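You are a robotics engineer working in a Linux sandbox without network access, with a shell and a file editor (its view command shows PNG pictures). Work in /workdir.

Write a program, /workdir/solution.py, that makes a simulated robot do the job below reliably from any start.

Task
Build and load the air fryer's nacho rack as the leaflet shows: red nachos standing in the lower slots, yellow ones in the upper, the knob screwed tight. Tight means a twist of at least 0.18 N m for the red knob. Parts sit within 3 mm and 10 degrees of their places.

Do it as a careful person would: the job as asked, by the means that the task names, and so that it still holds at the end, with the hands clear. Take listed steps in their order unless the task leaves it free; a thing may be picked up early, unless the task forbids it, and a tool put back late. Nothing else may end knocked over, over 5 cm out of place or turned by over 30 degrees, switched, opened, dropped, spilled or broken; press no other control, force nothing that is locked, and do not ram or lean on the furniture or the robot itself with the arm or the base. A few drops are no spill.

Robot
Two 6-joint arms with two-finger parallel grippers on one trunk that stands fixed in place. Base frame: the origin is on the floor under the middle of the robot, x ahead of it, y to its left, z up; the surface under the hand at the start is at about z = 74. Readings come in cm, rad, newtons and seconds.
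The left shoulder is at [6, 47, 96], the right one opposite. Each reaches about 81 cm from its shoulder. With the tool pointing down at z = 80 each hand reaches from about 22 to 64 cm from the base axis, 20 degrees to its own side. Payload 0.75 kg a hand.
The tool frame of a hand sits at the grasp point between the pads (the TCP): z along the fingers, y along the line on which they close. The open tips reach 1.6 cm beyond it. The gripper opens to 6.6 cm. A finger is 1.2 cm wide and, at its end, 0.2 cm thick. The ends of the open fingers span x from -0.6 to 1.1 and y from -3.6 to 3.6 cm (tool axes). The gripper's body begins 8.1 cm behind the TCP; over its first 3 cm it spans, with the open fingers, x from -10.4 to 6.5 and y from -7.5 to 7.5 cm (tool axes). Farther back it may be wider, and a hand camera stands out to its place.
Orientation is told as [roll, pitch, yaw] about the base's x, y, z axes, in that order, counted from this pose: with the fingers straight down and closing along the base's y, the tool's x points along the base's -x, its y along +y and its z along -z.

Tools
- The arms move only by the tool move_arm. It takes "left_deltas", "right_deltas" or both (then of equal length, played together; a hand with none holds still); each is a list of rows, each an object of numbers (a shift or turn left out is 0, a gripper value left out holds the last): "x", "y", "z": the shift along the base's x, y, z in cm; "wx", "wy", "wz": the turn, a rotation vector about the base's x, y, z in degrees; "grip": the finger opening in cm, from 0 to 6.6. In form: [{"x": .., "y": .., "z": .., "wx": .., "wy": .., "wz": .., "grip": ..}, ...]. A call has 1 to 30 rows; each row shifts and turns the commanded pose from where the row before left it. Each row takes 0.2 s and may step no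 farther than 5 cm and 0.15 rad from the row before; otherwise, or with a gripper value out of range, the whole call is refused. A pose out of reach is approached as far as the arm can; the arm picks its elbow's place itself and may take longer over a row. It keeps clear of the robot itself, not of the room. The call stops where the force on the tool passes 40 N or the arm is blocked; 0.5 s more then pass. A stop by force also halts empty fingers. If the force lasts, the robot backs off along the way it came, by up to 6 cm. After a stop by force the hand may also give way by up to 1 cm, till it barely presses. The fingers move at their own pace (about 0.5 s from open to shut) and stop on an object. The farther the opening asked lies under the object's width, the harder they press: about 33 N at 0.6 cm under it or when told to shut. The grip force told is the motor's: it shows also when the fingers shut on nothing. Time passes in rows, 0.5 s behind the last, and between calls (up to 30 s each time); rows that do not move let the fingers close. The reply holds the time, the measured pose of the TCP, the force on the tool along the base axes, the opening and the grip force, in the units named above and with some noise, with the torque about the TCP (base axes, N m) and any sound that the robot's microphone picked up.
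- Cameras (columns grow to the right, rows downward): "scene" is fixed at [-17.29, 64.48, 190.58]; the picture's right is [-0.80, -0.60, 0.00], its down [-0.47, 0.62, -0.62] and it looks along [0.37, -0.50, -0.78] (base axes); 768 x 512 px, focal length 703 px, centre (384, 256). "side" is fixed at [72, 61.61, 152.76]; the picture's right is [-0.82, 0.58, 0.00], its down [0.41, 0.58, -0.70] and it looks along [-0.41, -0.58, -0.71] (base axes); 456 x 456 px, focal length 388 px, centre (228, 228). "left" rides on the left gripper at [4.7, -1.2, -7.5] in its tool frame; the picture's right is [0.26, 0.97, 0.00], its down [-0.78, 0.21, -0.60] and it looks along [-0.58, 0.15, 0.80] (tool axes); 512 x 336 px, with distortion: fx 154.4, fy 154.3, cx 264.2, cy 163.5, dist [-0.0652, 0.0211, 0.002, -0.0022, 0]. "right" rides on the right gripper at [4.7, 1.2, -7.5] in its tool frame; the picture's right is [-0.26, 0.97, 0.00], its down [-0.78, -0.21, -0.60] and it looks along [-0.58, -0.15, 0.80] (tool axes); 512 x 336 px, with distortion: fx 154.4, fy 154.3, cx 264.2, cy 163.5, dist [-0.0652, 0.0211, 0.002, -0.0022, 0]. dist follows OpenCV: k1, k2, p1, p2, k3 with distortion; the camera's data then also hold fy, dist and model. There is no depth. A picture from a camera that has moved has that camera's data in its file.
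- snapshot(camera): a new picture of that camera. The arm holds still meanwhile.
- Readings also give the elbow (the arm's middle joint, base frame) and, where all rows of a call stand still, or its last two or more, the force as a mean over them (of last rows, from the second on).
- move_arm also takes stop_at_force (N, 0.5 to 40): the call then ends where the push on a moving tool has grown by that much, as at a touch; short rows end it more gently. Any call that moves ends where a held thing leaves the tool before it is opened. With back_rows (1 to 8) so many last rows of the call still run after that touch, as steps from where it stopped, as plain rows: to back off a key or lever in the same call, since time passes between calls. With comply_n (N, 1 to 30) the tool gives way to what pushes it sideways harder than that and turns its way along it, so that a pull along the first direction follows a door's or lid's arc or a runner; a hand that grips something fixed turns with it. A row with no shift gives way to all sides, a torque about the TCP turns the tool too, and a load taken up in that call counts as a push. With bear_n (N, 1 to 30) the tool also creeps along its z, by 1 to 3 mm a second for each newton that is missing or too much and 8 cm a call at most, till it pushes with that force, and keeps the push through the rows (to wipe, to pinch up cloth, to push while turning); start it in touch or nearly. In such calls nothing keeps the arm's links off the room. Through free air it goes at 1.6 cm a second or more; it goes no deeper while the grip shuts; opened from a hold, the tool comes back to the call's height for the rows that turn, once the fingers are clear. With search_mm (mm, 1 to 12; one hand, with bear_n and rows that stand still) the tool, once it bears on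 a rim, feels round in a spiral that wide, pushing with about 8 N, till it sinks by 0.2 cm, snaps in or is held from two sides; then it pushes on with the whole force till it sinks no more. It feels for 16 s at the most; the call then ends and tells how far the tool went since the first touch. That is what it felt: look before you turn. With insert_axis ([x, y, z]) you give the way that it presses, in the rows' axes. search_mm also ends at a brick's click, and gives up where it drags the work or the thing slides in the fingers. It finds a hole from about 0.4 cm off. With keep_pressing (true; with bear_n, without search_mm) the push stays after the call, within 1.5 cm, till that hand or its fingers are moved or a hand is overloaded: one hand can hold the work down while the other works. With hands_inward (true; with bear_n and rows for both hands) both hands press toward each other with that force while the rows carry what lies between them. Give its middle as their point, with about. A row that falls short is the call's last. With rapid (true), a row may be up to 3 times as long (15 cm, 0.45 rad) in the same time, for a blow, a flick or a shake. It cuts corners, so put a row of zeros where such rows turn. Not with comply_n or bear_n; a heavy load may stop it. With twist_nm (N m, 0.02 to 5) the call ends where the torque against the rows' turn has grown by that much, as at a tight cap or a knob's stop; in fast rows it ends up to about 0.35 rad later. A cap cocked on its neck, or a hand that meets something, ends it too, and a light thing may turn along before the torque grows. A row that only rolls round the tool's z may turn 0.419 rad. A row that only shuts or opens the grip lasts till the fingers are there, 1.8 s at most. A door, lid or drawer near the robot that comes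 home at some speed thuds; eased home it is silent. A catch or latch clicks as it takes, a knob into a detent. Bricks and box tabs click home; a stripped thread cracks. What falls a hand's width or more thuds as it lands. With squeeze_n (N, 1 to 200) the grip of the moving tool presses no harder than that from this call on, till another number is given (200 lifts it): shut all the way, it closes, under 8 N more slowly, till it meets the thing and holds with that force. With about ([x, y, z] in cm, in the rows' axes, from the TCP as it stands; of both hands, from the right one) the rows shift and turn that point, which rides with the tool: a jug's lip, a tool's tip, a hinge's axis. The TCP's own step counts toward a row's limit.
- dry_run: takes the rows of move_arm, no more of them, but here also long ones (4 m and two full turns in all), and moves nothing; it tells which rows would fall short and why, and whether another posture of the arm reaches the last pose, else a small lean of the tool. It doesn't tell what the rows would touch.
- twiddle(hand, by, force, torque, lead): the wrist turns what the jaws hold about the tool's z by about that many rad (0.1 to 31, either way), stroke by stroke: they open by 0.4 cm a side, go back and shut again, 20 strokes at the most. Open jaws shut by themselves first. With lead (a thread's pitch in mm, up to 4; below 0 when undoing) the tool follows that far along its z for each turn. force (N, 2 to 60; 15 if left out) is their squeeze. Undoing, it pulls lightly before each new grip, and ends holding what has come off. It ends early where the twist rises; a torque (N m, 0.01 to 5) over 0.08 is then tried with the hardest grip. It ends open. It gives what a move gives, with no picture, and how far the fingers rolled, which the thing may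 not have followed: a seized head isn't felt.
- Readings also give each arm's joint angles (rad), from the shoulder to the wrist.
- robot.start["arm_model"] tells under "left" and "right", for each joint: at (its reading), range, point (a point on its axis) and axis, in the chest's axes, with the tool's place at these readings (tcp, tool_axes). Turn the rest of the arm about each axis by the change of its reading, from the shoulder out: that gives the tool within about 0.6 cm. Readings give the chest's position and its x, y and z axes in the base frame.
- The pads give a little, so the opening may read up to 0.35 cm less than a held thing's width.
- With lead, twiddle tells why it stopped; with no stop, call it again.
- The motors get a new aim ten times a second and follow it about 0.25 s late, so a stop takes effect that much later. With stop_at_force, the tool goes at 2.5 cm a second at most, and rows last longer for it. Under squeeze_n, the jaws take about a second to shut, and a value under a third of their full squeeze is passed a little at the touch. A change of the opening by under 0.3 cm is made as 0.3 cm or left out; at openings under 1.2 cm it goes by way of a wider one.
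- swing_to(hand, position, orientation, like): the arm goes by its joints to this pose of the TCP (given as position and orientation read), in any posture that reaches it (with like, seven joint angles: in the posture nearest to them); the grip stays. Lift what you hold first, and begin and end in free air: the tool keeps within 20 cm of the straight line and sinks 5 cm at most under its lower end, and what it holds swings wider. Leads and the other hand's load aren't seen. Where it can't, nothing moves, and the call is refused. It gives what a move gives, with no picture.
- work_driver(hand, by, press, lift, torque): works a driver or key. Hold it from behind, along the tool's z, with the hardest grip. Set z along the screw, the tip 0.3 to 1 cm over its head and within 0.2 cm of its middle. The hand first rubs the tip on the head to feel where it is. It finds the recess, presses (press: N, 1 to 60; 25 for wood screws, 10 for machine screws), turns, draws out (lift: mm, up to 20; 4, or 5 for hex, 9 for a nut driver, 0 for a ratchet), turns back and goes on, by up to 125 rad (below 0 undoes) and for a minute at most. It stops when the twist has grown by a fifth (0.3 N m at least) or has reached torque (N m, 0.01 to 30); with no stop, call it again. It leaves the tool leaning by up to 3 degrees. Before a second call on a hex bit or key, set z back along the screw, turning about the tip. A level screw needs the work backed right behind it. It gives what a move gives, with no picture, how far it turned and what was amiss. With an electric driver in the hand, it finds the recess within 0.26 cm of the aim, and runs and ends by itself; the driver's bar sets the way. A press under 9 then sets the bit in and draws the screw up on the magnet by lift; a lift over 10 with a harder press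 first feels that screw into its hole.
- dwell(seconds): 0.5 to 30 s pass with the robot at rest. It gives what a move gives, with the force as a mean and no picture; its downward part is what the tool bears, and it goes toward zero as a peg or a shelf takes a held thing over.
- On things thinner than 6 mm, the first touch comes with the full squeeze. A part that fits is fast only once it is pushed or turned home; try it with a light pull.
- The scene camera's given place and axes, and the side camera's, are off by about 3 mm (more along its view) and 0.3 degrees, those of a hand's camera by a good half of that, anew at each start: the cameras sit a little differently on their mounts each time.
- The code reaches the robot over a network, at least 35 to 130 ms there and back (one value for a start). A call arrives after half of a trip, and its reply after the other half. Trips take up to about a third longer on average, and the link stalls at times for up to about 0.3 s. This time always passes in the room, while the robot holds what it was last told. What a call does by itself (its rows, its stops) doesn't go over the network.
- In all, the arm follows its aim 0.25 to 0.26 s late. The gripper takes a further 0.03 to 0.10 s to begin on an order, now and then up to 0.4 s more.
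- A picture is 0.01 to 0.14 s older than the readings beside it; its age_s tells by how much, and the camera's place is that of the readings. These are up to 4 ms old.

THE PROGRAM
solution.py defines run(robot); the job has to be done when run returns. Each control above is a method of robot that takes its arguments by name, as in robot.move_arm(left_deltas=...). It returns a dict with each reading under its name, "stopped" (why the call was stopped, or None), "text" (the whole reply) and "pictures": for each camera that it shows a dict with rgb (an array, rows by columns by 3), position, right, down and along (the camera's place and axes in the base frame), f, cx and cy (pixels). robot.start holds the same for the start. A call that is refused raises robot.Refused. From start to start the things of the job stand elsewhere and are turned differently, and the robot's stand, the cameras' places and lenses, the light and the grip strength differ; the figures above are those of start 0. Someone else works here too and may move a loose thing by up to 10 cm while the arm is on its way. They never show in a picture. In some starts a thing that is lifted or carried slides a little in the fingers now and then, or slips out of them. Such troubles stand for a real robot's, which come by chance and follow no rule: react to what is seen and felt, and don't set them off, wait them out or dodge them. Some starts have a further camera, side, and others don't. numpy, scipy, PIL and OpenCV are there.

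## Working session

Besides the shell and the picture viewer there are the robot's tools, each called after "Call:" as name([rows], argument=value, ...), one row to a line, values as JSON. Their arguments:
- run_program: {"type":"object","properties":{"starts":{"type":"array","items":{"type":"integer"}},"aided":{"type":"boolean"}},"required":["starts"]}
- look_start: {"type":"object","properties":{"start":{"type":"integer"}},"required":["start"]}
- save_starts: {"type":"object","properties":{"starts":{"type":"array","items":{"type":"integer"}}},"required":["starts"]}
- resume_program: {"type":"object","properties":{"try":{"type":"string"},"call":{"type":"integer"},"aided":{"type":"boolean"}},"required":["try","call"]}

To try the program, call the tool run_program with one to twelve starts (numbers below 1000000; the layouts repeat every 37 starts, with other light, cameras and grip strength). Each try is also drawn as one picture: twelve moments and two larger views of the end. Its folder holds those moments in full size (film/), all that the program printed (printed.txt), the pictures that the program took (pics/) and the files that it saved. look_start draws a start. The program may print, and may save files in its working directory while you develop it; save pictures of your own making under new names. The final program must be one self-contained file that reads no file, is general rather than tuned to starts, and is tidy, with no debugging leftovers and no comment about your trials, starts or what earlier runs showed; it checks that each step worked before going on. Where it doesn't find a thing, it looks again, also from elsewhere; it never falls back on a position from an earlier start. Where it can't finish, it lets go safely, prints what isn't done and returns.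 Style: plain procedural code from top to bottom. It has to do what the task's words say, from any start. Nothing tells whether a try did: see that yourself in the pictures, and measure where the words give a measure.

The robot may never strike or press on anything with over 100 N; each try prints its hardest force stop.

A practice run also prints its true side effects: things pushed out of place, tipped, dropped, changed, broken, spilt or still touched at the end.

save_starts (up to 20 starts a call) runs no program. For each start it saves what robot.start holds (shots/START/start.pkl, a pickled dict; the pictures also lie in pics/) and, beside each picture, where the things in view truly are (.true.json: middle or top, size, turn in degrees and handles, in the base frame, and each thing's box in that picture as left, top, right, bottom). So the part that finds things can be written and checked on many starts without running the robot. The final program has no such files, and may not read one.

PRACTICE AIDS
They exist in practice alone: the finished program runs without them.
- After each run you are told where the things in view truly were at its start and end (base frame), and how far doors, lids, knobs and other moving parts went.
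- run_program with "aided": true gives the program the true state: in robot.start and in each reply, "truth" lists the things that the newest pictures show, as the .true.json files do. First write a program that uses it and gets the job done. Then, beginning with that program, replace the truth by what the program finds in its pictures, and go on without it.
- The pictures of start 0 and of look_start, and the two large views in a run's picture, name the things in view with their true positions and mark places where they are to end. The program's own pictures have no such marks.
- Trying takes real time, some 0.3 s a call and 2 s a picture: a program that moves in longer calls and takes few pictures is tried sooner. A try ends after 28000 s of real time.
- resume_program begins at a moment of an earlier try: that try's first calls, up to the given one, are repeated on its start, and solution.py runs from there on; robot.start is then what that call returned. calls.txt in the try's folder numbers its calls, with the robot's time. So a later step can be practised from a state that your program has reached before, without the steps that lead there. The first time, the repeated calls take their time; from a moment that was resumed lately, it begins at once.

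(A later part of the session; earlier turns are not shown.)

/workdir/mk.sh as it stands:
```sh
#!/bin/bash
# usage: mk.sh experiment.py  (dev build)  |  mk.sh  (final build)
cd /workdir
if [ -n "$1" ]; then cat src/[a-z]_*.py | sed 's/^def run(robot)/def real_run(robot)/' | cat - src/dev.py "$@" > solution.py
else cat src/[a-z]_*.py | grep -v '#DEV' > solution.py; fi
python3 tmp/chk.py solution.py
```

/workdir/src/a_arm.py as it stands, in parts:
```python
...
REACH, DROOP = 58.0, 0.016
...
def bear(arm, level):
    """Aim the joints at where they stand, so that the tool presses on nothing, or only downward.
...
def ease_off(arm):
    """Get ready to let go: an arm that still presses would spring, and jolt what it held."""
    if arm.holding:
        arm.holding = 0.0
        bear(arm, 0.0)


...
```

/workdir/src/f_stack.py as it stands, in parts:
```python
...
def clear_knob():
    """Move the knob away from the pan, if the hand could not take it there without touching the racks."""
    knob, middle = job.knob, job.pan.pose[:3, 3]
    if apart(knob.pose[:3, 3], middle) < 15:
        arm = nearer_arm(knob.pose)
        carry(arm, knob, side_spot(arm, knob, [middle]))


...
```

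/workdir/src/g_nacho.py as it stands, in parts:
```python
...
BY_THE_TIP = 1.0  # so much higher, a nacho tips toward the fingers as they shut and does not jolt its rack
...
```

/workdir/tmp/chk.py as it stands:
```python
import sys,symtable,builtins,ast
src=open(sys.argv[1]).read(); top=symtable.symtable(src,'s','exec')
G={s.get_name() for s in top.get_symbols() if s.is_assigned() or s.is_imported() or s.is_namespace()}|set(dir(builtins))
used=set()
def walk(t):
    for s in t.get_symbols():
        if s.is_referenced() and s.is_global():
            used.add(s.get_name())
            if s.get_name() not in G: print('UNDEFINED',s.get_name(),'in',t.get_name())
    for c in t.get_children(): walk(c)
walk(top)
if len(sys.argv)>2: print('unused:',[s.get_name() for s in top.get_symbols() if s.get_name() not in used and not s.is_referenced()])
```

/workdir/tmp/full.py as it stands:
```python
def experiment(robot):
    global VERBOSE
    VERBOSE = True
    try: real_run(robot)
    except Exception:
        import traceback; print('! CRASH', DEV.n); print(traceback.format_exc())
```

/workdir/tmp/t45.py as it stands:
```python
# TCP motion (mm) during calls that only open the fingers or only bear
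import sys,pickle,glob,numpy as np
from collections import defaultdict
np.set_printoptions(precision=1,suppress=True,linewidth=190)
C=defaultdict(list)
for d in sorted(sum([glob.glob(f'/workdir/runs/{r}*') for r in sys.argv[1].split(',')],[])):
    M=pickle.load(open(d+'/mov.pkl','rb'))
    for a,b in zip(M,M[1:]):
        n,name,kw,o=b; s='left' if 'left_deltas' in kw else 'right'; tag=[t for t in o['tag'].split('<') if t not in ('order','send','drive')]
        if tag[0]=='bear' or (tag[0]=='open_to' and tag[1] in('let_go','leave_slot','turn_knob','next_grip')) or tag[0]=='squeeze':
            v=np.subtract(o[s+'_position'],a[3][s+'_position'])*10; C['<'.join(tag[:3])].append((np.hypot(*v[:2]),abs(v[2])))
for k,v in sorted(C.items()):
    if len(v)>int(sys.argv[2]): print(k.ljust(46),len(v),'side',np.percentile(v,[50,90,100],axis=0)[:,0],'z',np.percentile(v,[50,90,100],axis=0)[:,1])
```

Call:
resume_program(try="056_start255", call=745, aided=true)

```text
start 255: the program ran to its end; ended at 1238 s after 138 calls; force stops 0; side effects: none; picture: runs/058_start255/film.png
truly, at the start (base frame, cm): black drip pan middle [47.0, -3.0, 79.1], turned -90.0 degrees; round slotted rack middle [39.0, 19.4, 75.0], turned -90.0 degrees; round slotted rack middle [38.4, -23.5, 75.0], turned -81.0 degrees; black riser middle [34.6, -3.3, 75.8], turned 86.0 degrees; red chilli nacho middle [33.2, 36.8, 77.5], turned -92.0 degrees; red chilli nacho middle [39.4, 36.5, 77.5], turned -92.0 degrees; red chilli nacho middle [42.5, 36.4, 77.5], turned -92.0 degrees; red chilli nacho middle [51.8, 36.1, 77.5], turned -92.0 degrees; red chilli nacho middle [36.9, -38.7, 77.5], turned -93.0 degrees; red chilli nacho middle [46.2, -39.2, 77.5], turned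 -93.0 degrees; red chilli nacho middle [49.3, -39.4, 77.5], turned -93.0 degrees; red chilli nacho middle [55.4, -39.7, 77.5], turned -93.0 degrees; yellow corn nacho middle [36.3, 36.7, 77.5], turned -92.0 degrees; yellow corn nacho middle [45.6, 36.3, 77.5], turned -92.0 degrees; yellow corn nacho middle [48.7, 36.2, 77.5], turned -92.0 degrees; yellow corn nacho middle [54.9, 36.0, 77.5], turned -92.0 degrees
truly, at the end (base frame, cm): black drip pan middle [35.8, -2.3, 79.1], turned -96.0 degrees; round slotted rack middle [35.8, -2.3, 81.8], turned -97.0 degrees; round slotted rack middle [35.8, -2.3, 76.1], turned -96.0 degrees; red chilli nacho middle [32.5, 1.8, 77.7], turned -51.0 degrees; red chilli nacho middle [36.4, 3.0, 77.7], turned -96.0 degrees; red chilli nacho middle [30.6, -1.7, 77.7], turned -6.0 degrees; red chilli nacho middle [40.0, 1.1, 77.7], turned -143.0 degrees; red chilli nacho middle [35.3, -7.5, 77.7], turned -96.0 degrees; red chilli nacho middle [41.0, -2.8, 77.7], turned 174.0 degrees; yellow corn nacho middle [35.4, 36.7, 77.5], turned -92.0 degrees; yellow corn nacho middle [45.1, 36.3, 77.5], turned -92.0 degrees; yellow corn nacho middle [47.8, 36.3, 77.5], turned -92.0 degrees; yellow corn nacho middle [54.4, 36.0, 77.5], turned -92.0 degrees; yellow corn nacho middle [33.8, -38.6, 77.5], turned -93.0 degrees; yellow corn nacho middle [40.2, -38.9, 77.5], turned -93.0 degrees; yellow corn nacho middle [43.3, -39.1, 77.5], turned -93.0 degrees
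! arrived [-1.6 -1.1 -4.4 -0.3  0.   0.1]
! strain [ 1.8  0.1 13.9 -2.7  0.1  5.2] play [ 1.   1.  -0.9  1.   1.  -0. ]
! bear [ 0.2  0.3 -9.3  0.   9.   0.2]
! roll 2.35 [  0.8  -2.6 -19.9  -7.8  19.4] [1.6 0.4 7.3]
! roll 2.35 [-1.   2.4 -3.8 12.9  3.3] [-1.6  1.2 -0.2]
! roll -4.7 [  0.8  -0.3  19.5  -7.  -24.1] [ 0.8 -0.5 -5.6]
! arrived [ 0.6  0.8  3.4  0.4 -0.5  0.6]
! strain [ 0.2 -3.7 -5.7 -1.4 -1.2  5.6] play [-1.  1.  1.  1. -1. -1.]
! bear [-1.   0.5 -0.7  1.9  0.8 -1.3]
! roll 1.5 [-0.3 -0.1 12.8  2.1 -9.5] [-1.  -1.  -3.7]
! roll -1.5 [-0.2 -2.1 -6.7 -5.8 10.7] [ 0.9 -0.9  3.1]
STOPPED 868 stopped in row 15 (right hand): the torque grew by the amount asked; t
knob right 5.3
wiggle 786 0.12 [-0.2  1.   5.5  0.4 -0.1 -0.2] [ 1.7  6.2 16.2]
knob rests [-0.8  0.5  1.6  0.4 -0.3 -0.1]
stroke 796 q5 2.55 [ 35.89  -1.94  83.4    0.     0.   174.5 ] over seat 0.54 moved 0.01 tilt 0.3 0.09 2.66 True
stroke 805 q5 2.55 [ 35.76  -1.79  83.29   0.     0.   -94.45] over seat 0.43 moved 0.13 tilt 0.2 0.06 2.62 True
stroke 814 q5 2.54 [35.77 -1.94 83.2   0.    0.   -3.34] over seat 0.34 moved 0.13 tilt 0.1 0.03 2.62 True
stroke 823 q5 2.54 [35.8  -1.95 83.07  0.    0.   87.13] over seat 0.21 moved 0.11 tilt 0.4 0.04 2.62 True
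stroke 832 q5 2.54 [ 35.79  -1.91  82.96   0.     0.   177.55] over seat 0.1 moved 0.2 tilt 0.2 0.04 2.62 True
stroke 841 q5 2.54 [ 35.79  -1.94  82.86   0.     0.   -91.98] over seat -0.0 moved 0.01 tilt 0.6 0.06 2.62 True
stroke 850 q5 2.54 [35.78 -1.96 82.86  0.    0.   -1.62] over seat -0.13 moved 0.07 tilt 0.5 0.01 2.62 True
stroke 859 q5 2.54 [35.79 -1.93 82.86  0.    0.   89.02] over seat -0.27 moved 0.05 tilt 0.7 0.03 2.62 True
tighten [0.17 0.18 0.19 0.23 0.19 0.24 0.34 0.33] friction 0.04
The knob bears a twist of 0.30 N m.
stroke 877 q5 0.31 [ 35.79  -1.99  82.86   0.     0.   -52.65] over seat -0.4 moved 0.03 tilt 1.2 0.07 2.62 True
knob over seat -0.03428025896149656
```

```bash
cd /workdir; ./mk.sh tmp/full.py
```

```text
(no output)
```

Call:
run_program(starts=[259,275,261,262,264,265,269,270,272,273,276,277], aided=true)

```text
start 259: the program ran to its end; ended at 1598 s after 1202 calls; force stops 0; side effects: none; picture: runs/059_start259/film.png
truly, at the start (base frame, cm): black drip pan middle [47.0, -3.0, 79.1], turned -90.0 degrees; round slotted rack middle [45.4, 17.8, 75.0], turned -90.0 degrees; round slotted rack middle [46.2, -24.8, 75.0], turned 82.0 degrees; black riser middle [29.5, -22.1, 75.8], turned -97.0 degrees; red chilli nacho middle [28.4, 35.7, 77.5], turned -88.0 degrees; red chilli nacho middle [34.6, 35.9, 77.5], turned -88.0 degrees; red chilli nacho middle [37.7, 36.0, 77.5], turned -88.0 degrees; red chilli nacho middle [47.0, 36.4, 77.5], turned -88.0 degrees; red chilli nacho middle [40.3, -40.7, 77.5], turned -92.0 degrees; red chilli nacho middle [49.6, -40.9, 77.5], turned -92.0 degrees; red chilli nacho middle [52.7, -41.0, 77.5], turned -92.0 degrees; red chilli nacho middle [58.9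, -41.2, 77.5], turned -92.0 degrees; yellow corn nacho middle [31.5, 35.8, 77.5], turned -88.0 degrees; yellow corn nacho middle [40.8, 36.2, 77.5], turned -88.0 degrees; yellow corn nacho middle [43.9, 36.3, 77.5], turned -88.0 degrees; yellow corn nacho middle [50.1, 36.5, 77.5], turned -88.0 degrees
truly, at the end (base frame, cm): black drip pan middle [34.3, -1.5, 79.1], turned -90.0 degrees; round slotted rack middle [34.2, -1.5, 81.8], turned -90.0 degrees; round slotted rack middle [34.2, -1.6, 76.1], turned 91.0 degrees; black riser middle [34.2, -1.5, 79.0], turned -85.0 degrees; red chilli nacho middle [30.5, 2.1, 77.7], turned -44.0 degrees; red chilli nacho middle [34.2, 3.7, 77.7], turned -88.0 degrees; red chilli nacho middle [28.9, -1.6, 77.7], turned 1.0 degrees; red chilli nacho middle [30.6, -5.2, 77.7], turned -134.0 degrees; red chilli nacho middle [34.2, -6.9, 77.7], turned -89.0 degrees; red chilli nacho middle [39.6, -1.5, 77.7], turned -180.0 degrees; red chilli nacho middle [38.0, -5.3, 77.7], turned -45.0 degrees; red chilli nacho middle [37.9, 2.2, 77.7], turned -134.0 degrees; yellow corn nacho middle [30.5, 2.2, 83.4], turned -45.0 degrees; yellow corn nacho middle [34.3, 3.9, 83.4], turned -90.0 degrees; yellow corn nacho middle [29.0, -1.5, 83.4], turned 1.0 degrees; yellow corn nacho middle [38.0, 2.4, 83.4], turned -135.0 degrees
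STOPPED 67 stopped in row 10 (right hand): the held thing left the tool; the comm
DROPPED 67 0.95 [49.44 -5.27 82.88]
STOPPED 84 stopped in row 12 (right hand): the held thing left the tool; the comm
DROPPED 84 0.95 [46.92 -4.53 83.04]
STOPPED 102 stopped in row 13 (right hand): the held thing left the tool; the comm
DROPPED 102 0.95 [43.65 -3.47 82.92]
STOPPED 894 stopped in row 24 (right hand): the torque grew by the amount asked; t

start 275: the program ran to its end; ended at 2173 s after 1494 calls; force stops 0; side effects: none; picture: runs/059_start275/film.png
truly, at the start (base frame, cm): black drip pan middle [62.0, 7.0, 79.1], turned -90.0 degrees; round slotted rack middle [53.3, 28.4, 75.0], turned -91.0 degrees; round slotted rack middle [53.2, -13.0, 75.0], turned -85.0 degrees; black riser middle [49.5, 2.2, 75.8], turned 97.0 degrees; red chilli nacho middle [53.8, 47.3, 77.5], turned -102.0 degrees; red chilli nacho middle [59.9, 46.0, 77.5], turned -102.0 degrees; red chilli nacho middle [62.9, 45.3, 77.5], turned -102.0 degrees; red chilli nacho middle [72.0, 43.3, 77.5], turned -102.0 degrees; red chilli nacho middle [49.8, -31.1, 77.5], turned -83.0 degrees; red chilli nacho middle [59.1, -30.0, 77.5], turned -83.0 degrees; red chilli nacho middle [62.2, -29.6, 77.5], turned -83.0 degrees; red chilli nacho middle [68.3, -28.9, 77.5], turned -83.0 degrees; yellow corn nacho middle [56.8, 46.7, 77.5], turned -102.0 degrees; yellow corn nacho middle [65.9, 44.6, 77.5], turned -102.0 degrees; yellow corn nacho middle [68.9, 44.0, 77.5], turned -102.0 degrees; yellow corn nacho middle [75.0, 42.6, 77.5], turned -102.0 degrees
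truly, at the end (base frame, cm): black drip pan middle [44.5, 7.8, 79.1], turned -102.0 degrees; round slotted rack middle [44.6, 7.7, 76.1], turned -103.0 degrees; round slotted rack middle [44.5, 7.7, 81.8], turned -102.0 degrees; black riser middle [44.5, 7.7, 79.0], turned 103.0 degrees; red chilli nacho middle [47.4, 3.2, 77.7], turned 122.0 degrees; red chilli nacho middle [45.7, 13.0, 77.7], turned 78.0 degrees; red chilli nacho middle [49.7, 6.6, 77.7], turned 167.0 degrees; red chilli nacho middle [49.1, 10.6, 77.7], turned -148.0 degrees; red chilli nacho middle [39.4, 8.9, 77.7], turned -13.0 degrees; red chilli nacho middle [40.0, 4.8, 77.7], turned -148.0 degrees; red chilli nacho middle [43.4, 2.4, 77.7], turned -103.0 degrees; yellow corn nacho middle [47.5, 3.2, 83.4], turned 123.0 degrees; yellow corn nacho middle [45.6, 13.0, 83.4], turned 78.0 degrees; yellow corn nacho middle [48.8, 10.6, 83.4], turned -148.0 degrees; yellow corn nacho middle [49.7, 6.5, 83.4], turned 168.0 degrees; yellow corn nacho middle [41.6, 12.3, 83.4], turned 123.0 degrees
STOPPED 968 stopped in row 21 (left hand): the torque grew by the amount asked; th

start 261: the program ran to its end; ended at 1246 s after 880 calls; force stops 1, the hardest at 40 N; side effects: none; picture: runs/059_start261/film.png
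truly, at the start (base frame, cm): black drip pan middle [47.0, -8.0, 79.1], turned -90.0 degrees; round slotted rack middle [40.6, 16.1, 75.0], turned -87.0 degrees; round slotted rack middle [39.8, -27.9, 75.0], turned -75.0 degrees; black riser middle [32.1, -9.8, 75.8], turned 14.0 degrees; red chilli nacho middle [40.9, 31.9, 77.5], turned -90.0 degrees; red chilli nacho middle [47.1, 31.9, 77.5], turned -90.0 degrees; red chilli nacho middle [50.2, 31.9, 77.5], turned -90.0 degrees; red chilli nacho middle [59.5, 31.8, 77.5], turned -90.0 degrees; red chilli nacho middle [33.7, -46.8, 77.5], turned -84.0 degrees; red chilli nacho middle [42.9, -45.8, 77.5], turned -84.0 degrees; red chilli nacho middle [46.0, -45.5, 77.5], turned -84.0 degrees; red chilli nacho middle [52.2, -44.8, 77.5], turned -84.0 degrees; yellow corn nacho middle [44.0, 31.9, 77.5], turned -90.0 degrees; yellow corn nacho middle [53.3, 31.9, 77.5], turned -90.0 degrees; yellow corn nacho middle [56.4, 31.8, 77.5], turned -90.0 degrees; yellow corn nacho middle [62.6, 31.8, 77.5], turned -90.0 degrees
truly, at the end (base frame, cm): black drip pan middle [52.6, -20.8, 79.1], turned -53.0 degrees; round slotted rack middle [52.6, -20.8, 81.8], turned -53.0 degrees; round slotted rack middle [52.7, -20.8, 76.1], turned -55.0 degrees; black riser middle [52.7, -20.8, 79.0], turned 50.0 degrees; red chilli nacho middle [47.6, -20.0, 77.7], turned -10.0 degrees; red chilli nacho middle [50.0, -16.5, 77.7], turned -55.0 degrees; red chilli nacho middle [48.5, -24.0, 77.7], turned 35.0 degrees; red chilli nacho middle [53.8, -15.7, 77.7], turned -100.0 degrees; red chilli nacho middle [52.0, -26.1, 77.7], turned 80.0 degrees; red chilli nacho middle [55.9, -25.4, 77.7], turned 125.0 degrees; red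 chilli nacho middle [57.2, -17.9, 77.7], turned 35.0 degrees; yellow corn nacho middle [42.3, 32.0, 77.5], turned -90.0 degrees; yellow corn nacho middle [51.6, 31.9, 77.5], turned -90.0 degrees; yellow corn nacho middle [54.7, 31.9, 77.5], turned -90.0 degrees; yellow corn nacho middle [60.9, 31.9, 77.5], turned -90.0 degrees; yellow corn nacho middle [31.1, -47.1, 77.5], turned -84.0 degrees
STOPPED 820 stopped in row 6 (right hand): the force on the tool passed its limit 
UNFINISHED the knob fell and was not found 879

start 262: the program ran to its end; ended at 1752 s after 1319 calls; force stops 0; side effects: none; picture: runs/059_start262/film.png
truly, at the start (base frame, cm): black drip pan middle [44.0, 0.7, 79.1], turned -90.0 degrees; round slotted rack middle [59.2, 21.0, 75.0], turned 100.0 degrees; round slotted rack middle [50.8, -19.1, 75.0], turned 85.0 degrees; black riser middle [30.7, -4.2, 75.8], turned -123.0 degrees; red chilli nacho middle [43.9, 36.4, 77.5], turned -91.0 degrees; red chilli nacho middle [50.1, 36.3, 77.5], turned -91.0 degrees; red chilli nacho middle [53.2, 36.2, 77.5], turned -91.0 degrees; red chilli nacho middle [62.5, 36.1, 77.5], turned -91.0 degrees; red chilli nacho middle [42.6, -34.0, 77.5], turned -92.0 degrees; red chilli nacho middle [51.9, -34.3, 77.5], turned -92.0 degrees; red chilli nacho middle [55.0, -34.4, 77.5], turned -92.0 degrees; red chilli nacho middle [61.1, -34.6, 77.5], turned -92.0 degrees; yellow corn nacho middle [47.0, 36.3, 77.5], turned -91.0 degrees; yellow corn nacho middle [56.3, 36.2, 77.5], turned -91.0 degrees; yellow corn nacho middle [59.4, 36.2, 77.5], turned -91.0 degrees; yellow corn nacho middle [65.6, 36.1, 77.5], turned -91.0 degrees
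truly, at the end (base frame, cm): black drip pan middle [37.1, -2.3, 79.1], turned -98.0 degrees; round slotted rack middle [37.1, -2.3, 81.8], turned 83.0 degrees; round slotted rack middle [37.1, -2.3, 76.1], turned 83.0 degrees; black riser middle [37.1, -2.2, 79.0], turned -126.0 degrees; red chilli nacho middle [32.9, -5.6, 77.7], turned -141.0 degrees; red chilli nacho middle [33.8, 2.0, 77.7], turned -52.0 degrees; red chilli nacho middle [36.5, -7.6, 77.7], turned -97.0 degrees; red chilli nacho middle [42.3, -2.9, 77.7], turned 173.0 degrees; red chilli nacho middle [40.3, -6.4, 77.7], turned -52.0 degrees; red chilli nacho middle [41.2, 0.9, 77.7], turned -142.0 degrees; yellow corn nacho middle [33.0, -5.6, 83.4], turned -142.0 degrees; yellow corn nacho middle [37.7, 3.0, 83.4], turned -97.0 degrees; yellow corn nacho middle [31.8, -1.6, 83.4], turned -7.0 degrees; yellow corn nacho middle [33.8, 2.0, 83.4], turned -52.0 degrees; yellow corn nacho middle [36.5, -7.7, 83.4], turned -97.0 degrees; yellow corn nacho middle [40.6, -6.5, 83.4], turned -52.0 degrees
STOPPED 987 stopped in row 27 (right hand): the torque grew by the amount asked; t

start 264: the program ran to its end; ended at 1707 s after 1180 calls; force stops 1, the hardest at 40 N; side effects: none; picture: runs/059_start264/film.png
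truly, at the start (base frame, cm): black drip pan middle [47.0, 2.0, 79.1], turned -90.0 degrees; round slotted rack middle [38.0, 24.4, 75.0], turned -84.0 degrees; round slotted rack middle [36.1, -17.1, 75.0], turned -82.0 degrees; black riser middle [55.6, 17.7, 75.8], turned -95.0 degrees; red chilli nacho middle [35.0, 43.4, 77.5], turned -98.0 degrees; red chilli nacho middle [41.1, 42.5, 77.5], turned -98.0 degrees; red chilli nacho middle [44.2, 42.1, 77.5], turned -98.0 degrees; red chilli nacho middle [53.4, 40.7, 77.5], turned -98.0 degrees; red chilli nacho middle [38.4, -33.2, 77.5], turned -95.0 degrees; red chilli nacho middle [47.7, -34.1, 77.5], turned -95.0 degrees; red chilli nacho middle [50.8, -34.4, 77.5], turned -95.0 degrees; red chilli nacho middle [56.9, -35.0, 77.5], turned -95.0 degrees; yellow corn nacho middle [38.0, 43.0, 77.5], turned -98.0 degrees; yellow corn nacho middle [47.2, 41.6, 77.5], turned -98.0 degrees; yellow corn nacho middle [50.3, 41.2, 77.5], turned -98.0 degrees; yellow corn nacho middle [56.4, 40.3, 77.5], turned -98.0 degrees
truly, at the end (base frame, cm): black drip pan middle [33.8, 3.8, 79.1], turned -79.0 degrees; round slotted rack middle [33.9, 3.7, 76.1], turned -80.0 degrees; round slotted rack middle [33.8, 3.7, 81.8], turned -79.0 degrees; black riser middle [33.8, 3.7, 79.0], turned -126.0 degrees; red chilli nacho middle [36.9, 8.1, 77.7], turned -125.0 degrees; red chilli nacho middle [39.0, 4.6, 77.7], turned 10.0 degrees; red chilli nacho middle [29.4, 6.8, 77.7], turned -35.0 degrees; red chilli nacho middle [32.9, 8.8, 77.7], turned 100.0 degrees; red chilli nacho middle [30.8, -0.8, 77.7], turned -125.0 degrees; red chilli nacho middle [34.8, -1.5, 77.7], turned -80.0 degrees; red chilli nacho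 middle [28.7, 2.8, 77.7], turned -170.0 degrees; red chilli nacho middle [38.1, 0.7, 77.7], turned -35.0 degrees; yellow corn nacho middle [32.9, 8.9, 83.4], turned 101.0 degrees; yellow corn nacho middle [36.9, 8.1, 83.4], turned -124.0 degrees; yellow corn nacho middle [29.4, 6.8, 83.4], turned 146.0 degrees; yellow corn nacho middle [39.0, 4.7, 83.4], turned -169.0 degrees
STOPPED 473 stopped in row 1 (left hand): the force on the tool passed its limit a
STOPPED 907 stopped in row 19 (left hand): the torque grew by the amount asked; th

start 265: the program ran to its end; ended at 1908 s after 1377 calls; force stops 0; side effects: none; picture: runs/059_start265/film.png
truly, at the start (base frame, cm): black drip pan middle [57.0, 2.0, 79.1], turned -90.0 degrees; round slotted rack middle [49.8, 22.8, 75.0], turned -85.0 degrees; round slotted rack middle [47.5, -17.5, 75.0], turned -78.0 degrees; black riser middle [65.5, 14.7, 75.8], turned -154.0 degrees; red chilli nacho middle [57.9, 38.8, 77.5], turned -93.0 degrees; red chilli nacho middle [60.9, 38.6, 77.5], turned -93.0 degrees; red chilli nacho middle [70.2, 38.1, 77.5], turned -93.0 degrees; red chilli nacho middle [40.5, -36.2, 77.5], turned -84.0 degrees; red chilli nacho middle [49.8, -35.2, 77.5], turned -84.0 degrees; red chilli nacho middle [52.8, -34.9, 77.5], turned -84.0 degrees; red chilli nacho middle [59.0, -34.3, 77.5], turned -84.0 degrees; yellow corn nacho middle [54.8, 39.0, 77.5], turned -93.0 degrees; yellow corn nacho middle [64.0, 38.4, 77.5], turned -93.0 degrees; yellow corn nacho middle [67.1, 38.2, 77.5], turned -93.0 degrees; yellow corn nacho middle [73.3, 37.9, 77.5], turned -93.0 degrees; yellow corn nacho middle [37.4, -36.6, 77.5], turned -84.0 degrees
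truly, at the end (base frame, cm): black drip pan middle [42.3, 5.4, 79.1], turned -97.0 degrees; round slotted rack middle [42.3, 5.4, 76.1], turned -98.0 degrees; round slotted rack middle [42.4, 5.4, 81.8], turned -98.0 degrees; black riser middle [42.3, 5.4, 79.0], turned -172.0 degrees; red chilli nacho middle [47.5, 4.7, 77.7], turned -8.0 degrees; red chilli nacho middle [45.5, 1.1, 77.7], turned -54.0 degrees; red chilli nacho middle [39.2, 9.4, 77.7], turned -55.0 degrees; red chilli nacho middle [41.5, 0.1, 77.7], turned -97.0 degrees; red chilli nacho middle [37.1, 6.1, 77.7], turned -8.0 degrees; red chilli nacho middle [37.9, 2.5, 77.7], turned -143.0 degrees; yellow corn nacho middle [43.1, 10.7, 83.4], turned -98.0 degrees; yellow corn nacho middle [46.7, 8.6, 83.4], turned 37.0 degrees; yellow corn nacho middle [47.6, 4.6, 83.4], turned -8.0 degrees; yellow corn nacho middle [45.6, 1.1, 83.4], turned -53.0 degrees; yellow corn nacho middle [39.1, 9.6, 83.4], turned -52.0 degrees; yellow corn nacho middle [41.6, 0.1, 83.4], turned -98.0 degrees
STOPPED 1008 stopped in row 20 (left hand): the torque grew by the amount asked; th

start 269: the program ran to its end; ended at 1965 s after 1403 calls; force stops 0; side effects: none; picture: runs/059_start269/film.png
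truly, at the start (base frame, cm): black drip pan middle [52.0, 2.0, 79.1], turned -90.0 degrees; round slotted rack middle [41.9, 22.6, 75.0], turned -75.0 degrees; round slotted rack middle [41.6, -18.1, 75.0], turned -5.0 degrees; black riser middle [32.6, 5.9, 75.8], turned 74.0 degrees; red chilli nacho middle [43.9, 42.6, 77.5], turned -100.0 degrees; red chilli nacho middle [50.0, 41.5, 77.5], turned -100.0 degrees; red chilli nacho middle [53.0, 41.0, 77.5], turned -100.0 degrees; red chilli nacho middle [62.2, 39.4, 77.5], turned -100.0 degrees; red chilli nacho middle [38.7, -33.0, 77.5], turned -97.0 degrees; red chilli nacho middle [47.9, -34.2, 77.5], turned -97.0 degrees; red chilli nacho middle [51.0, -34.6, 77.5], turned -97.0 degrees; red chilli nacho middle [57.2, -35.4, 77.5], turned -97.0 degrees; yellow corn nacho middle [46.9, 42.1, 77.5], turned -100.0 degrees; yellow corn nacho middle [56.1, 40.5, 77.5], turned -100.0 degrees; yellow corn nacho middle [59.1, 39.9, 77.5], turned -100.0 degrees; yellow corn nacho middle [65.2, 38.9, 77.5], turned -100.0 degrees
truly, at the end (base frame, cm): black drip pan middle [36.5, -1.6, 79.1], turned -80.0 degrees; round slotted rack middle [36.5, -1.6, 81.8], turned -80.0 degrees; round slotted rack middle [36.5, -1.6, 76.1], turned 10.0 degrees; black riser middle [36.5, -1.6, 79.0], turned 76.0 degrees; red chilli nacho middle [35.9, 3.6, 77.7], turned 100.0 degrees; red chilli nacho middle [32.1, 1.6, 77.7], turned 145.0 degrees; red chilli nacho middle [39.6, 2.7, 77.7], turned 55.0 degrees; red chilli nacho middle [31.2, -2.2, 77.7], turned -170.0 degrees; red chilli nacho middle [33.3, -5.9, 77.7], turned -125.0 degrees; red chilli nacho middle [37.4, -6.9, 77.7], turned -80.0 degrees; red chilli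 nacho middle [40.9, -4.7, 77.7], turned 143.0 degrees; yellow corn nacho middle [35.5, 3.6, 83.4], turned 100.0 degrees; yellow corn nacho middle [32.3, 1.4, 83.4], turned 145.0 degrees; yellow corn nacho middle [39.4, 2.7, 83.4], turned 55.0 degrees; yellow corn nacho middle [31.1, -2.5, 83.4], turned -170.0 degrees; yellow corn nacho middle [33.5, -6.1, 83.4], turned -125.0 degrees
STOPPED 137 stopped in row 16 (left hand): the held thing left the tool; the comma
DROPPED 137 0.95 [41.44  1.51 83.  ]
STOPPED 1087 stopped in row 14 (right hand): the torque grew by the amount asked; t

start 270: the program ran to its end; ended at 2008 s after 1418 calls; force stops 0; side effects: none; picture: runs/059_start270/film.png
truly, at the start (base frame, cm): black drip pan middle [47.0, -3.0, 79.1], turned -90.0 degrees; round slotted rack middle [37.5, 16.5, 75.0], turned -78.0 degrees; round slotted rack middle [39.9, -23.0, 75.0], turned -90.0 degrees; black riser middle [54.4, 11.8, 75.8], turned 12.0 degrees; red chilli nacho middle [35.2, 36.3, 77.5], turned -100.0 degrees; red chilli nacho middle [41.3, 35.2, 77.5], turned -100.0 degrees; red chilli nacho middle [44.3, 34.6, 77.5], turned -100.0 degrees; red chilli nacho middle [53.5, 33.0, 77.5], turned -100.0 degrees; red chilli nacho middle [35.9, -42.0, 77.5], turned -83.0 degrees; red chilli nacho middle [45.2, -40.8, 77.5], turned -83.0 degrees; red chilli nacho middle [48.2, -40.5, 77.5], turned -83.0 degrees; red chilli nacho middle [54.4, -39.7, 77.5], turned -83.0 degrees; yellow corn nacho middle [38.2, 35.7, 77.5], turned -100.0 degrees; yellow corn nacho middle [47.4, 34.1, 77.5], turned -100.0 degrees; yellow corn nacho middle [50.4, 33.5, 77.5], turned -100.0 degrees; yellow corn nacho middle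 [56.5, 32.4, 77.5], turned -100.0 degrees
truly, at the end (base frame, cm): black drip pan middle [32.8, -3.5, 79.1], turned -92.0 degrees; round slotted rack middle [32.8, -3.5, 81.8], turned -98.0 degrees; round slotted rack middle [32.8, -3.5, 76.1], turned -91.0 degrees; black riser middle [32.8, -3.5, 79.0], turned -13.0 degrees; red chilli nacho middle [29.2, 0.2, 77.7], turned -46.0 degrees; red chilli nacho middle [32.6, 1.7, 77.7], turned -91.0 degrees; red chilli nacho middle [27.6, -3.4, 77.7], turned -1.0 degrees; red chilli nacho middle [36.6, 0.2, 77.7], turned -136.0 degrees; red chilli nacho middle [28.8, -7.0, 77.7], turned -136.0 degrees; red chilli nacho middle [32.6, -8.8, 77.7], turned -91.0 degrees; red chilli nacho middle [36.5, -7.3, 77.7], turned -46.0 degrees; red chilli nacho middle [38.0, -3.6, 77.7], turned 179.0 degrees; yellow corn nacho middle [29.7, 0.7, 83.4], turned -55.0 degrees; yellow corn nacho middle [33.6, 1.8, 83.4], turned -98.0 degrees; yellow corn nacho middle [27.5, -2.7, 83.4], turned -9.0 degrees; yellow corn nacho middle [37.0, -0.4, 83.4], turned -143.0 degrees
STOPPED 879 stopped in row 19 (right hand): the torque grew by the amount asked; t

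start 272: the program ran to its end; ended at 1679 s after 1260 calls; force stops 0; side effects: none; picture: runs/059_start272/film.png
truly, at the start (base frame, cm): black drip pan middle [57.0, 7.0, 79.1], turned -90.0 degrees; round slotted rack middle [47.9, 27.4, 75.0], turned -82.0 degrees; round slotted rack middle [54.9, -14.7, 75.0], turned 85.0 degrees; black riser middle [63.8, 21.3, 75.8], turned -77.0 degrees; red chilli nacho middle [41.2, 46.2, 77.5], turned -86.0 degrees; red chilli nacho middle [47.4, 46.6, 77.5], turned -86.0 degrees; red chilli nacho middle [50.5, 46.8, 77.5], turned -86.0 degrees; red chilli nacho middle [59.8, 47.4, 77.5], turned -86.0 degrees; red chilli nacho middle [45.1, -29.6, 77.5], turned -98.0 degrees; red chilli nacho middle [54.3, -30.9, 77.5], turned -98.0 degrees; red chilli nacho middle [57.3, -31.4, 77.5], turned -98.0 degrees; red chilli nacho middle [63.5, -32.2, 77.5], turned -98.0 degrees; yellow corn nacho middle [44.3, 46.4, 77.5], turned -86.0 degrees; yellow corn nacho middle [56.7, 47.2, 77.5], turned -86.0 degrees; yellow corn nacho middle [62.9, 47.6, 77.5], turned -86.0 degrees; yellow corn nacho middle [42.0, -29.2, 77.5], turned -98.0 degrees
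truly, at the end (base frame, cm): black drip pan middle [42.4, 5.9, 79.1], turned -81.0 degrees; round slotted rack middle [42.3, 5.9, 76.1], turned -81.0 degrees; round slotted rack middle [42.4, 6.0, 81.8], turned 99.0 degrees; black riser middle [42.3, 5.9, 79.0], turned -100.0 degrees; red chilli nacho middle [46.6, 2.8, 77.7], turned -35.0 degrees; red chilli nacho middle [38.2, 8.9, 77.7], turned -36.0 degrees; red chilli nacho middle [43.1, 0.7, 77.7], turned -81.0 degrees; red chilli nacho middle [37.1, 5.0, 77.7], turned -170.0 degrees; red chilli nacho middle [39.2, 1.6, 77.7], turned -126.0 degrees; yellow corn nacho middle [41.5, 11.3, 83.4], turned -82.0 degrees; yellow corn nacho middle [45.5, 10.4, 83.4], turned -126.0 degrees; yellow corn nacho middle [47.6, 6.7, 83.4], turned 9.0 degrees; yellow corn nacho middle [46.6, 2.9, 83.4], turned -35.0 degrees; yellow corn nacho middle [38.1, 9.2, 83.4], turned -36.0 degrees; yellow corn nacho middle [43.3, 0.8, 83.4], turned -81.0 degrees; yellow corn nacho middle [37.1, 5.2, 83.4], turned -171.0 degrees
STOPPED 96 stopped in row 11 (left hand): the held thing left the tool; the comma
DROPPED 96 0.95 [50.78  6.09 82.54]
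STOPPED 112 stopped in row 12 (left hand): the held thing left the tool; the comma
DROPPED 112 0.95 [47.44  5.86 82.61]
STOPPED 129 stopped in row 18 (left hand): the held thing left the tool; the comma
DROPPED 129 0.95 [40.87  5.22 82.65]
STOPPED 942 stopped in row 19 (left hand): the torque grew by the amount asked; th

start 273: the program ran to its end; ended at 2135 s after 1510 calls; force stops 0; side effects: none; picture: runs/059_start273/film.png
truly, at the start (base frame, cm): black drip pan middle [57.0, -3.0, 79.1], turned -90.0 degrees; round slotted rack middle [48.2, 18.3, 75.0], turned -70.0 degrees; round slotted rack middle [48.2, -23.1, 75.0], turned -80.0 degrees; black riser middle [40.3, -6.3, 75.8], turned 48.0 degrees; red chilli nacho middle [43.5, 37.8, 77.5], turned -96.0 degrees; red chilli nacho middle [49.7, 37.2, 77.5], turned -96.0 degrees; red chilli nacho middle [52.8, 36.9, 77.5], turned -96.0 degrees; red chilli nacho middle [62.0, 36.0, 77.5], turned -96.0 degrees; red chilli nacho middle [47.8, -41.2, 77.5], turned -86.0 degrees; red chilli nacho middle [57.1, -40.6, 77.5], turned -86.0 degrees; red chilli nacho middle [60.2, -40.4, 77.5], turned -86.0 degrees; red chilli nacho middle [66.4, -40.0, 77.5], turned -86.0 degrees; yellow corn nacho middle [46.6, 37.5, 77.5], turned -96.0 degrees; yellow corn nacho middle [55.9, 36.6, 77.5], turned -96.0 degrees; yellow corn nacho middle [58.9, 36.3, 77.5], turned -96.0 degrees; yellow corn nacho middle [65.1, 35.6, 77.5], turned -96.0 degrees
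truly, at the end (base frame, cm): black drip pan middle [41.6, 5.7, 79.1], turned -100.0 degrees; round slotted rack middle [41.6, 5.8, 76.1], turned -101.0 degrees; round slotted rack middle [41.6, 5.7, 81.8], turned -10.0 degrees; black riser middle [41.5, 5.8, 79.0], turned 57.0 degrees; red chilli nacho middle [42.6, 10.9, 77.7], turned -101.0 degrees; red chilli nacho middle [46.0, 8.7, 77.7], turned 33.0 degrees; red chilli nacho middle [46.8, 4.8, 77.7], turned -11.0 degrees; red chilli nacho middle [44.6, 1.3, 77.7], turned -57.0 degrees; red chilli nacho middle [38.7, 10.1, 77.7], turned 123.0 degrees; red chilli nacho middle [40.6, 0.6, 77.7], turned -101.0 degrees; red chilli nacho middle [37.0, 3.0, 77.7], turned -146.0 degrees; yellow corn nacho middle [42.6, 10.9, 83.4], turned -100.0 degrees; yellow corn nacho middle [45.9, 8.6, 83.4], turned 35.0 degrees; yellow corn nacho middle [46.9, 4.7, 83.4], turned -10.0 degrees; yellow corn nacho middle [44.5, 1.2, 83.4], turned -55.0 degrees; yellow corn nacho middle [38.6, 9.9, 83.4], turned -55.0 degrees
STOPPED 102 stopped in row 26 (right hand): the held thing left the tool; the comm
DROPPED 102 0.95 [41.96  5.27 82.37]
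STOPPED 1060 stopped in row 18 (left hand): the torque grew by the amount asked; th

start 276: the program ran to its end; ended at 1946 s after 1368 calls; force stops 0; side effects: none; picture: runs/059_start276/film.png
truly, at the start (base frame, cm): black drip pan middle [52.0, -8.0, 79.1], turned -90.0 degrees; round slotted rack middle [42.7, 11.4, 75.0], turned -80.0 degrees; round slotted rack middle [44.2, -27.4, 75.0], turned -79.0 degrees; black riser middle [32.2, 25.2, 75.8], turned -170.0 degrees; red chilli nacho middle [37.5, 31.1, 77.5], turned -97.0 degrees; red chilli nacho middle [43.7, 30.3, 77.5], turned -97.0 degrees; red chilli nacho middle [46.8, 29.9, 77.5], turned -97.0 degrees; red chilli nacho middle [56.0, 28.8, 77.5], turned -97.0 degrees; red chilli nacho middle [38.0, -45.2, 77.5], turned -88.0 degrees; red chilli nacho middle [47.3, -44.9, 77.5], turned -88.0 degrees; red chilli nacho middle [50.4, -44.8, 77.5], turned -88.0 degrees; red chilli nacho middle [56.6, -44.6, 77.5], turned -88.0 degrees; yellow corn nacho middle [40.6, 30.7, 77.5], turned -97.0 degrees; yellow corn nacho middle [49.8, 29.6, 77.5], turned -97.0 degrees; yellow corn nacho middle [52.9, 29.2, 77.5], turned -97.0 degrees; yellow corn nacho middle [59.1, 28.4, 77.5], turned -97.0 degrees
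truly, at the end (base frame, cm): black drip pan middle [36.2, -6.8, 79.1], turned -86.0 degrees; round slotted rack middle [36.1, -6.8, 81.8], turned -87.0 degrees; round slotted rack middle [36.1, -6.9, 76.1], turned -86.0 degrees; black riser middle [36.1, -6.9, 79.0], turned 130.0 degrees; red chilli nacho middle [35.8, -1.6, 77.7], turned -87.0 degrees; red chilli nacho middle [32.7, -10.8, 77.7], turned -131.0 degrees; red chilli nacho middle [41.5, -6.6, 77.7], turned -176.0 degrees; red chilli nacho middle [36.4, -12.1, 77.7], turned -86.0 degrees; red chilli nacho middle [30.9, -7.5, 77.7], turned -176.0 degrees; red chilli nacho middle [40.1, -10.4, 77.7], turned -41.0 degrees; yellow corn nacho middle [39.6, -2.9, 83.4], turned -132.0 degrees; yellow corn nacho middle [35.9, -1.4, 83.4], turned -87.0 degrees; yellow corn nacho middle [32.5, -10.8, 83.4], turned -132.0 degrees; yellow corn nacho middle [32.2, -3.2, 83.4], turned -42.0 degrees; yellow corn nacho middle [36.4, -12.2, 83.4], turned -87.0 degrees; yellow corn nacho middle [41.4, -6.5, 83.4], turned -176.0 degrees
STOPPED 60 stopped in row 9 (right hand): the held thing left the tool; the comma
DROPPED 60 0.95 [47.99 -8.31 82.74]
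STOPPED 78 stopped in row 17 (right hand): the held thing left the tool; the comm
DROPPED 78 0.95 [46.51 -7.13 82.81]
STOPPED 93 stopped in row 13 (right hand): the held thing left the tool; the comm
DROPPED 93 0.95 [42.54 -7.7  82.95]
STOPPED 1013 stopped in row 15 (right hand): the torque grew by the amount asked; t

start 277: the program ran to its end; ended at 1754 s after 1270 calls; force stops 0; side effects: none; picture: runs/059_start277/film.png
truly, at the start (base frame, cm): black drip pan middle [47.0, -3.0, 79.1], turned -90.0 degrees; round slotted rack middle [35.2, 16.6, 75.0], turned 4.0 degrees; round slotted rack middle [38.2, -22.5, 75.0], turned -95.0 degrees; black riser middle [29.5, -9.0, 75.8], turned -128.0 degrees; red chilli nacho middle [40.6, 38.8, 77.5], turned -103.0 degrees; red chilli nacho middle [46.7, 37.4, 77.5], turned -103.0 degrees; red chilli nacho middle [49.7, 36.8, 77.5], turned -103.0 degrees; red chilli nacho middle [58.8, 34.7, 77.5], turned -103.0 degrees; red chilli nacho middle [38.6, -41.2, 77.5], turned -85.0 degrees; red chilli nacho middle [47.8, -40.4, 77.5], turned -85.0 degrees; red chilli nacho middle [50.9, -40.1, 77.5], turned -85.0 degrees; red chilli nacho middle [57.1, -39.6, 77.5], turned -85.0 degrees; yellow corn nacho middle [43.6, 38.1, 77.5], turned -103.0 degrees; yellow corn nacho middle [52.7, 36.1, 77.5], turned -103.0 degrees; yellow corn nacho middle [55.7, 35.4, 77.5], turned -103.0 degrees; yellow corn nacho middle [61.8, 34.0, 77.5], turned -103.0 degrees
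truly, at the end (base frame, cm): black drip pan middle [33.4, -3.4, 79.1], turned -89.0 degrees; round slotted rack middle [33.5, -3.5, 81.8], turned 0.0 degrees; round slotted rack middle [33.5, -3.4, 76.1], turned -90.0 degrees; black riser middle [33.5, -3.4, 79.0], turned -126.0 degrees; red chilli nacho middle [29.8, 0.3, 77.7], turned -45.0 degrees; red chilli nacho middle [33.5, 1.9, 77.7], turned -90.0 degrees; red chilli nacho middle [28.3, -3.4, 77.7], turned 0.0 degrees; red chilli nacho middle [37.1, 0.3, 77.7], turned -137.0 degrees; red chilli nacho middle [29.8, -7.1, 77.7], turned -135.0 degrees; red chilli nacho middle [33.4, -8.7, 77.7], turned -90.0 degrees; red chilli nacho middle [38.7, -3.4, 77.7], turned 178.0 degrees; red chilli nacho middle [37.1, -7.1, 77.7], turned -45.0 degrees; yellow corn nacho middle [29.7, 0.2, 83.4], turned -45.0 degrees; yellow corn nacho middle [33.5, 1.9, 83.4], turned -90.0 degrees; yellow corn nacho middle [28.0, -3.5, 83.4], turned 0.0 degrees; yellow corn nacho middle [37.1, 0.3, 83.4], turned -135.0 degrees
STOPPED 974 stopped in row 14 (right hand): the torque grew by the amount asked; t
```

```bash
cd /workdir; python3 tmp/judge.py 059; python3 tmp/t45.py 059 5; grep -aH 'UNFIN\|CRASH\|Not done\|POSTURE' runs/059_*/out.txt | head -5; for d in runs/059_*; do echo ${d:9} $(grep -a 'stand within\|bears' $d/out.txt | grep -o '[0-9.]* mm\|[0-9] of them\|[0-9.]* N m' | tr '\n' ';') $(grep -ac 'NOT IN' $d/out.txt) $(grep -a 'MISSED' $d/out.txt | cut -c8-20| tr '\n' ';') $(grep -a '^stroke' $d/out.txt | awk '{printf "%s", substr($NF,1,1)}'); done
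```

```text
start259 12 worst 0.23 {} |5| |6| |7|
start261 8 worst 0.35 {'r4': [-0.22, -0.27, 0.0, 9.0], 'r6': [-0.02, 0.21, 0.0, 7.0], 'r3': [-0.08, -0.2, 0.0, 9.0], 'r7': [0.05, 0.23, 0.0, 9.0], 'r0': [0.3, -0.02, 0.0, 0.0], 'r2': [0.05, -0.2, 0.0, 9.0], 'r1': [0.23, -0.23, 0.0, 9.0]} |5| 
      822 +r4+r6+r3+r7+r2+r1 lower<set_down<set_knob<screw_knob
start262 12 worst 0.13 {} |5| |6| |7|
start264 12 worst 0.17 {} |5| |6| |7|
start265 14 worst 2.80 {'r7': [-0.03, -0.33, 0.0, 10.0], 'y7': [-0.04, 0.08, 2.8, 0.0]} |5| |6| 
      1137 +r7 squeeze<shut_on<grip_in_slot<take_nacho<move_nacho<fill_tier |7|
start269 12 worst 0.33 {'r4': [-0.07, -0.32, 0.0, 9.0], 'r6': [0.03, -0.33, 0.0, 9.0]} |5| 
      964 +r4+r6 lower<sink<set_knob<screw_knob |6| |7|
start270 12 worst 0.31 {'r4': [-0.1, 0.3, 0.0, 9.0], 'r7': [0.02, -0.26, 0.0, 9.0]} |5| 
      895 +r4+r7 open_to<let_go<turn_knob<screw_knob<real_run<experiment |6| |7|
start272 16 worst 2.20 {'y7': [-0.02, -0.12, 2.2, 0.0], 'y6': [0.26, -0.07, 0.0, 0.0]} |5| |6| |7|
start273 12 worst 0.26 {'r7': [0.09, -0.25, 0.0, 8.0]} |5| |6| 
      1189 +r7 squeeze<shut_on<grip_in_slot<take_nacho<move_nacho<fill_tier |7|
start275 12 worst 0.16 {} |5| |6| |7|
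start276 12 worst 0.25 {'r6': [-0.07, 0.24, 0.0, 9.0]} |5| |6| 
      1149 +r6 squeeze<shut_on<grip_in_slot<take_nacho<move_nacho<fill_tier |7|
start277 12 worst 0.20 {} |5| |6| |7|
bear<ease_off<centre_nacho                     81 side [0.4 1.1 1.9] z [0.3 1.4 4. ]
bear<ease_off<open_to                          396 side [0.3 1.  2.9] z [0.2 0.9 8.6]
bear<ease_off<turn_knob                        97 side [0.2 0.7 1.6] z [0.2 0.4 0.5]
bear<sink<                                     20 side [0.2 0.4 1.2] z [0.1 0.3 0.4]
bear<tighten<turn_knob                         11 side [0.2 0.4 0.4] z [0.2 0.4 0.4]
bear<turn_knob<screw_knob                      97 side [0.2 0.4 0.6] z [0.2 0.4 1.9]
open_to<leave_slot<centre_nacho                81 side [0.2 0.7 1.1] z [0.1 0.9 3.1]
open_to<leave_slot<right_nacho                 31 side [0.3 0.8 1.3] z [0.2 0.8 1.6]
open_to<leave_slot<set_nacho                   205 side [0.4 1.3 2.7] z [0.2 1.6 4.2]
open_to<leave_slot<slide_stand                 18 side [0.5 1.3 2.1] z [0.  0.3 1.2]
open_to<leave_slot<turn_tier                   91 side [0.4 1.3 2. ] z [0.1 0.5 2.2]
open_to<let_go<set_down                        18 side [0.6 1.1 2.2] z [0.1 0.7 3.3]
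open_to<let_go<slide_pan                       24 side [0.4 1.1 2.4] z [0.1 1.2 2.7]
open_to<let_go<try_on_post                     36 side [0.4 1.1 1.4] z [0.1 1.1 2.1]
open_to<let_go<turn_knob                       37 side [0.7 1.6 5. ] z [0.2 1.2 2.6]
open_to<turn_knob<screw_knob                   60 side [0.5 1.3 2. ] z [0.1 1.4 2.8]
squeeze<centre_nacho<fill_tier                 81 side [0.4 1.  2.3] z [0.2 0.9 2.8]
squeeze<right_nacho<fill_tier                  31 side [1.1 1.9 3.6] z [0.8 3.8 4.8]
squeeze<shut_on<close_in                       228 side [0.6 2.  4.7] z [0.2 2.6 6. ]
squeeze<shut_on<find_post                      6 side [0.5 1.6 2.3] z [0.4 1.  1.1]
squeeze<shut_on<grip_in_slot                   618 side [0.6 1.9 3.7] z [0.2 1.9 5.2]
squeeze<shut_on<turn_knob                      60 side [1.2 2.8 4.8] z [0.3 1.4 2.6]
squeeze<turn_knob<screw_knob                   194 side [0.1 0.3 1. ] z [0.  0.3 2.1]
runs/059_start261/out.txt:UNFINISHED the knob fell and was not found 879
runs/059_start261/out.txt:Not done: knob, yellow nachos, stands back in place; the knob fell and was not found.
start259 1.0 mm;0 of them;0.27 N m;1.4 mm;0 of them; 2 TTFTFTTFF
start261 1.2 mm;0 of them; 0
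start262 1.2 mm;0 of them;0.29 N m;1.3 mm;0 of them; 0 TTFTFTTTF
start264 1.4 mm;0 of them;0.32 N m;1.3 mm;0 of them; 1 TFTTTFTTF
start265 1.2 mm;0 of them;0.31 N m;1.0 mm;0 of them; 0 TTTTFTTFF
start269 1.0 mm;0 of them;0.27 N m;1.5 mm;0 of them; 0 FFTTFFFTT
start270 1.4 mm;0 of them;0.30 N m;1.5 mm;0 of them; 0 TTTTTTF
start272 1.2 mm;0 of them;0.32 N m;1.3 mm;0 of them; 0 1045 0.3 2.98; TTTFTTFTF
start273 0.9 mm;0 of them;0.31 N m;1.2 mm;0 of them; 0 TTFTTTFTT
start275 1.3 mm;0 of them;0.29 N m;1.3 mm;0 of them; 1 1337 0.3 3.01; TTFFFTTTF
start276 1.1 mm;0 of them;0.26 N m;1.0 mm;0 of them; 2 FTTTTTFTT
start277 1.0 mm;0 of them;0.34 N m;1.4 mm;0 of them; 1 FTTFTTTFT
```

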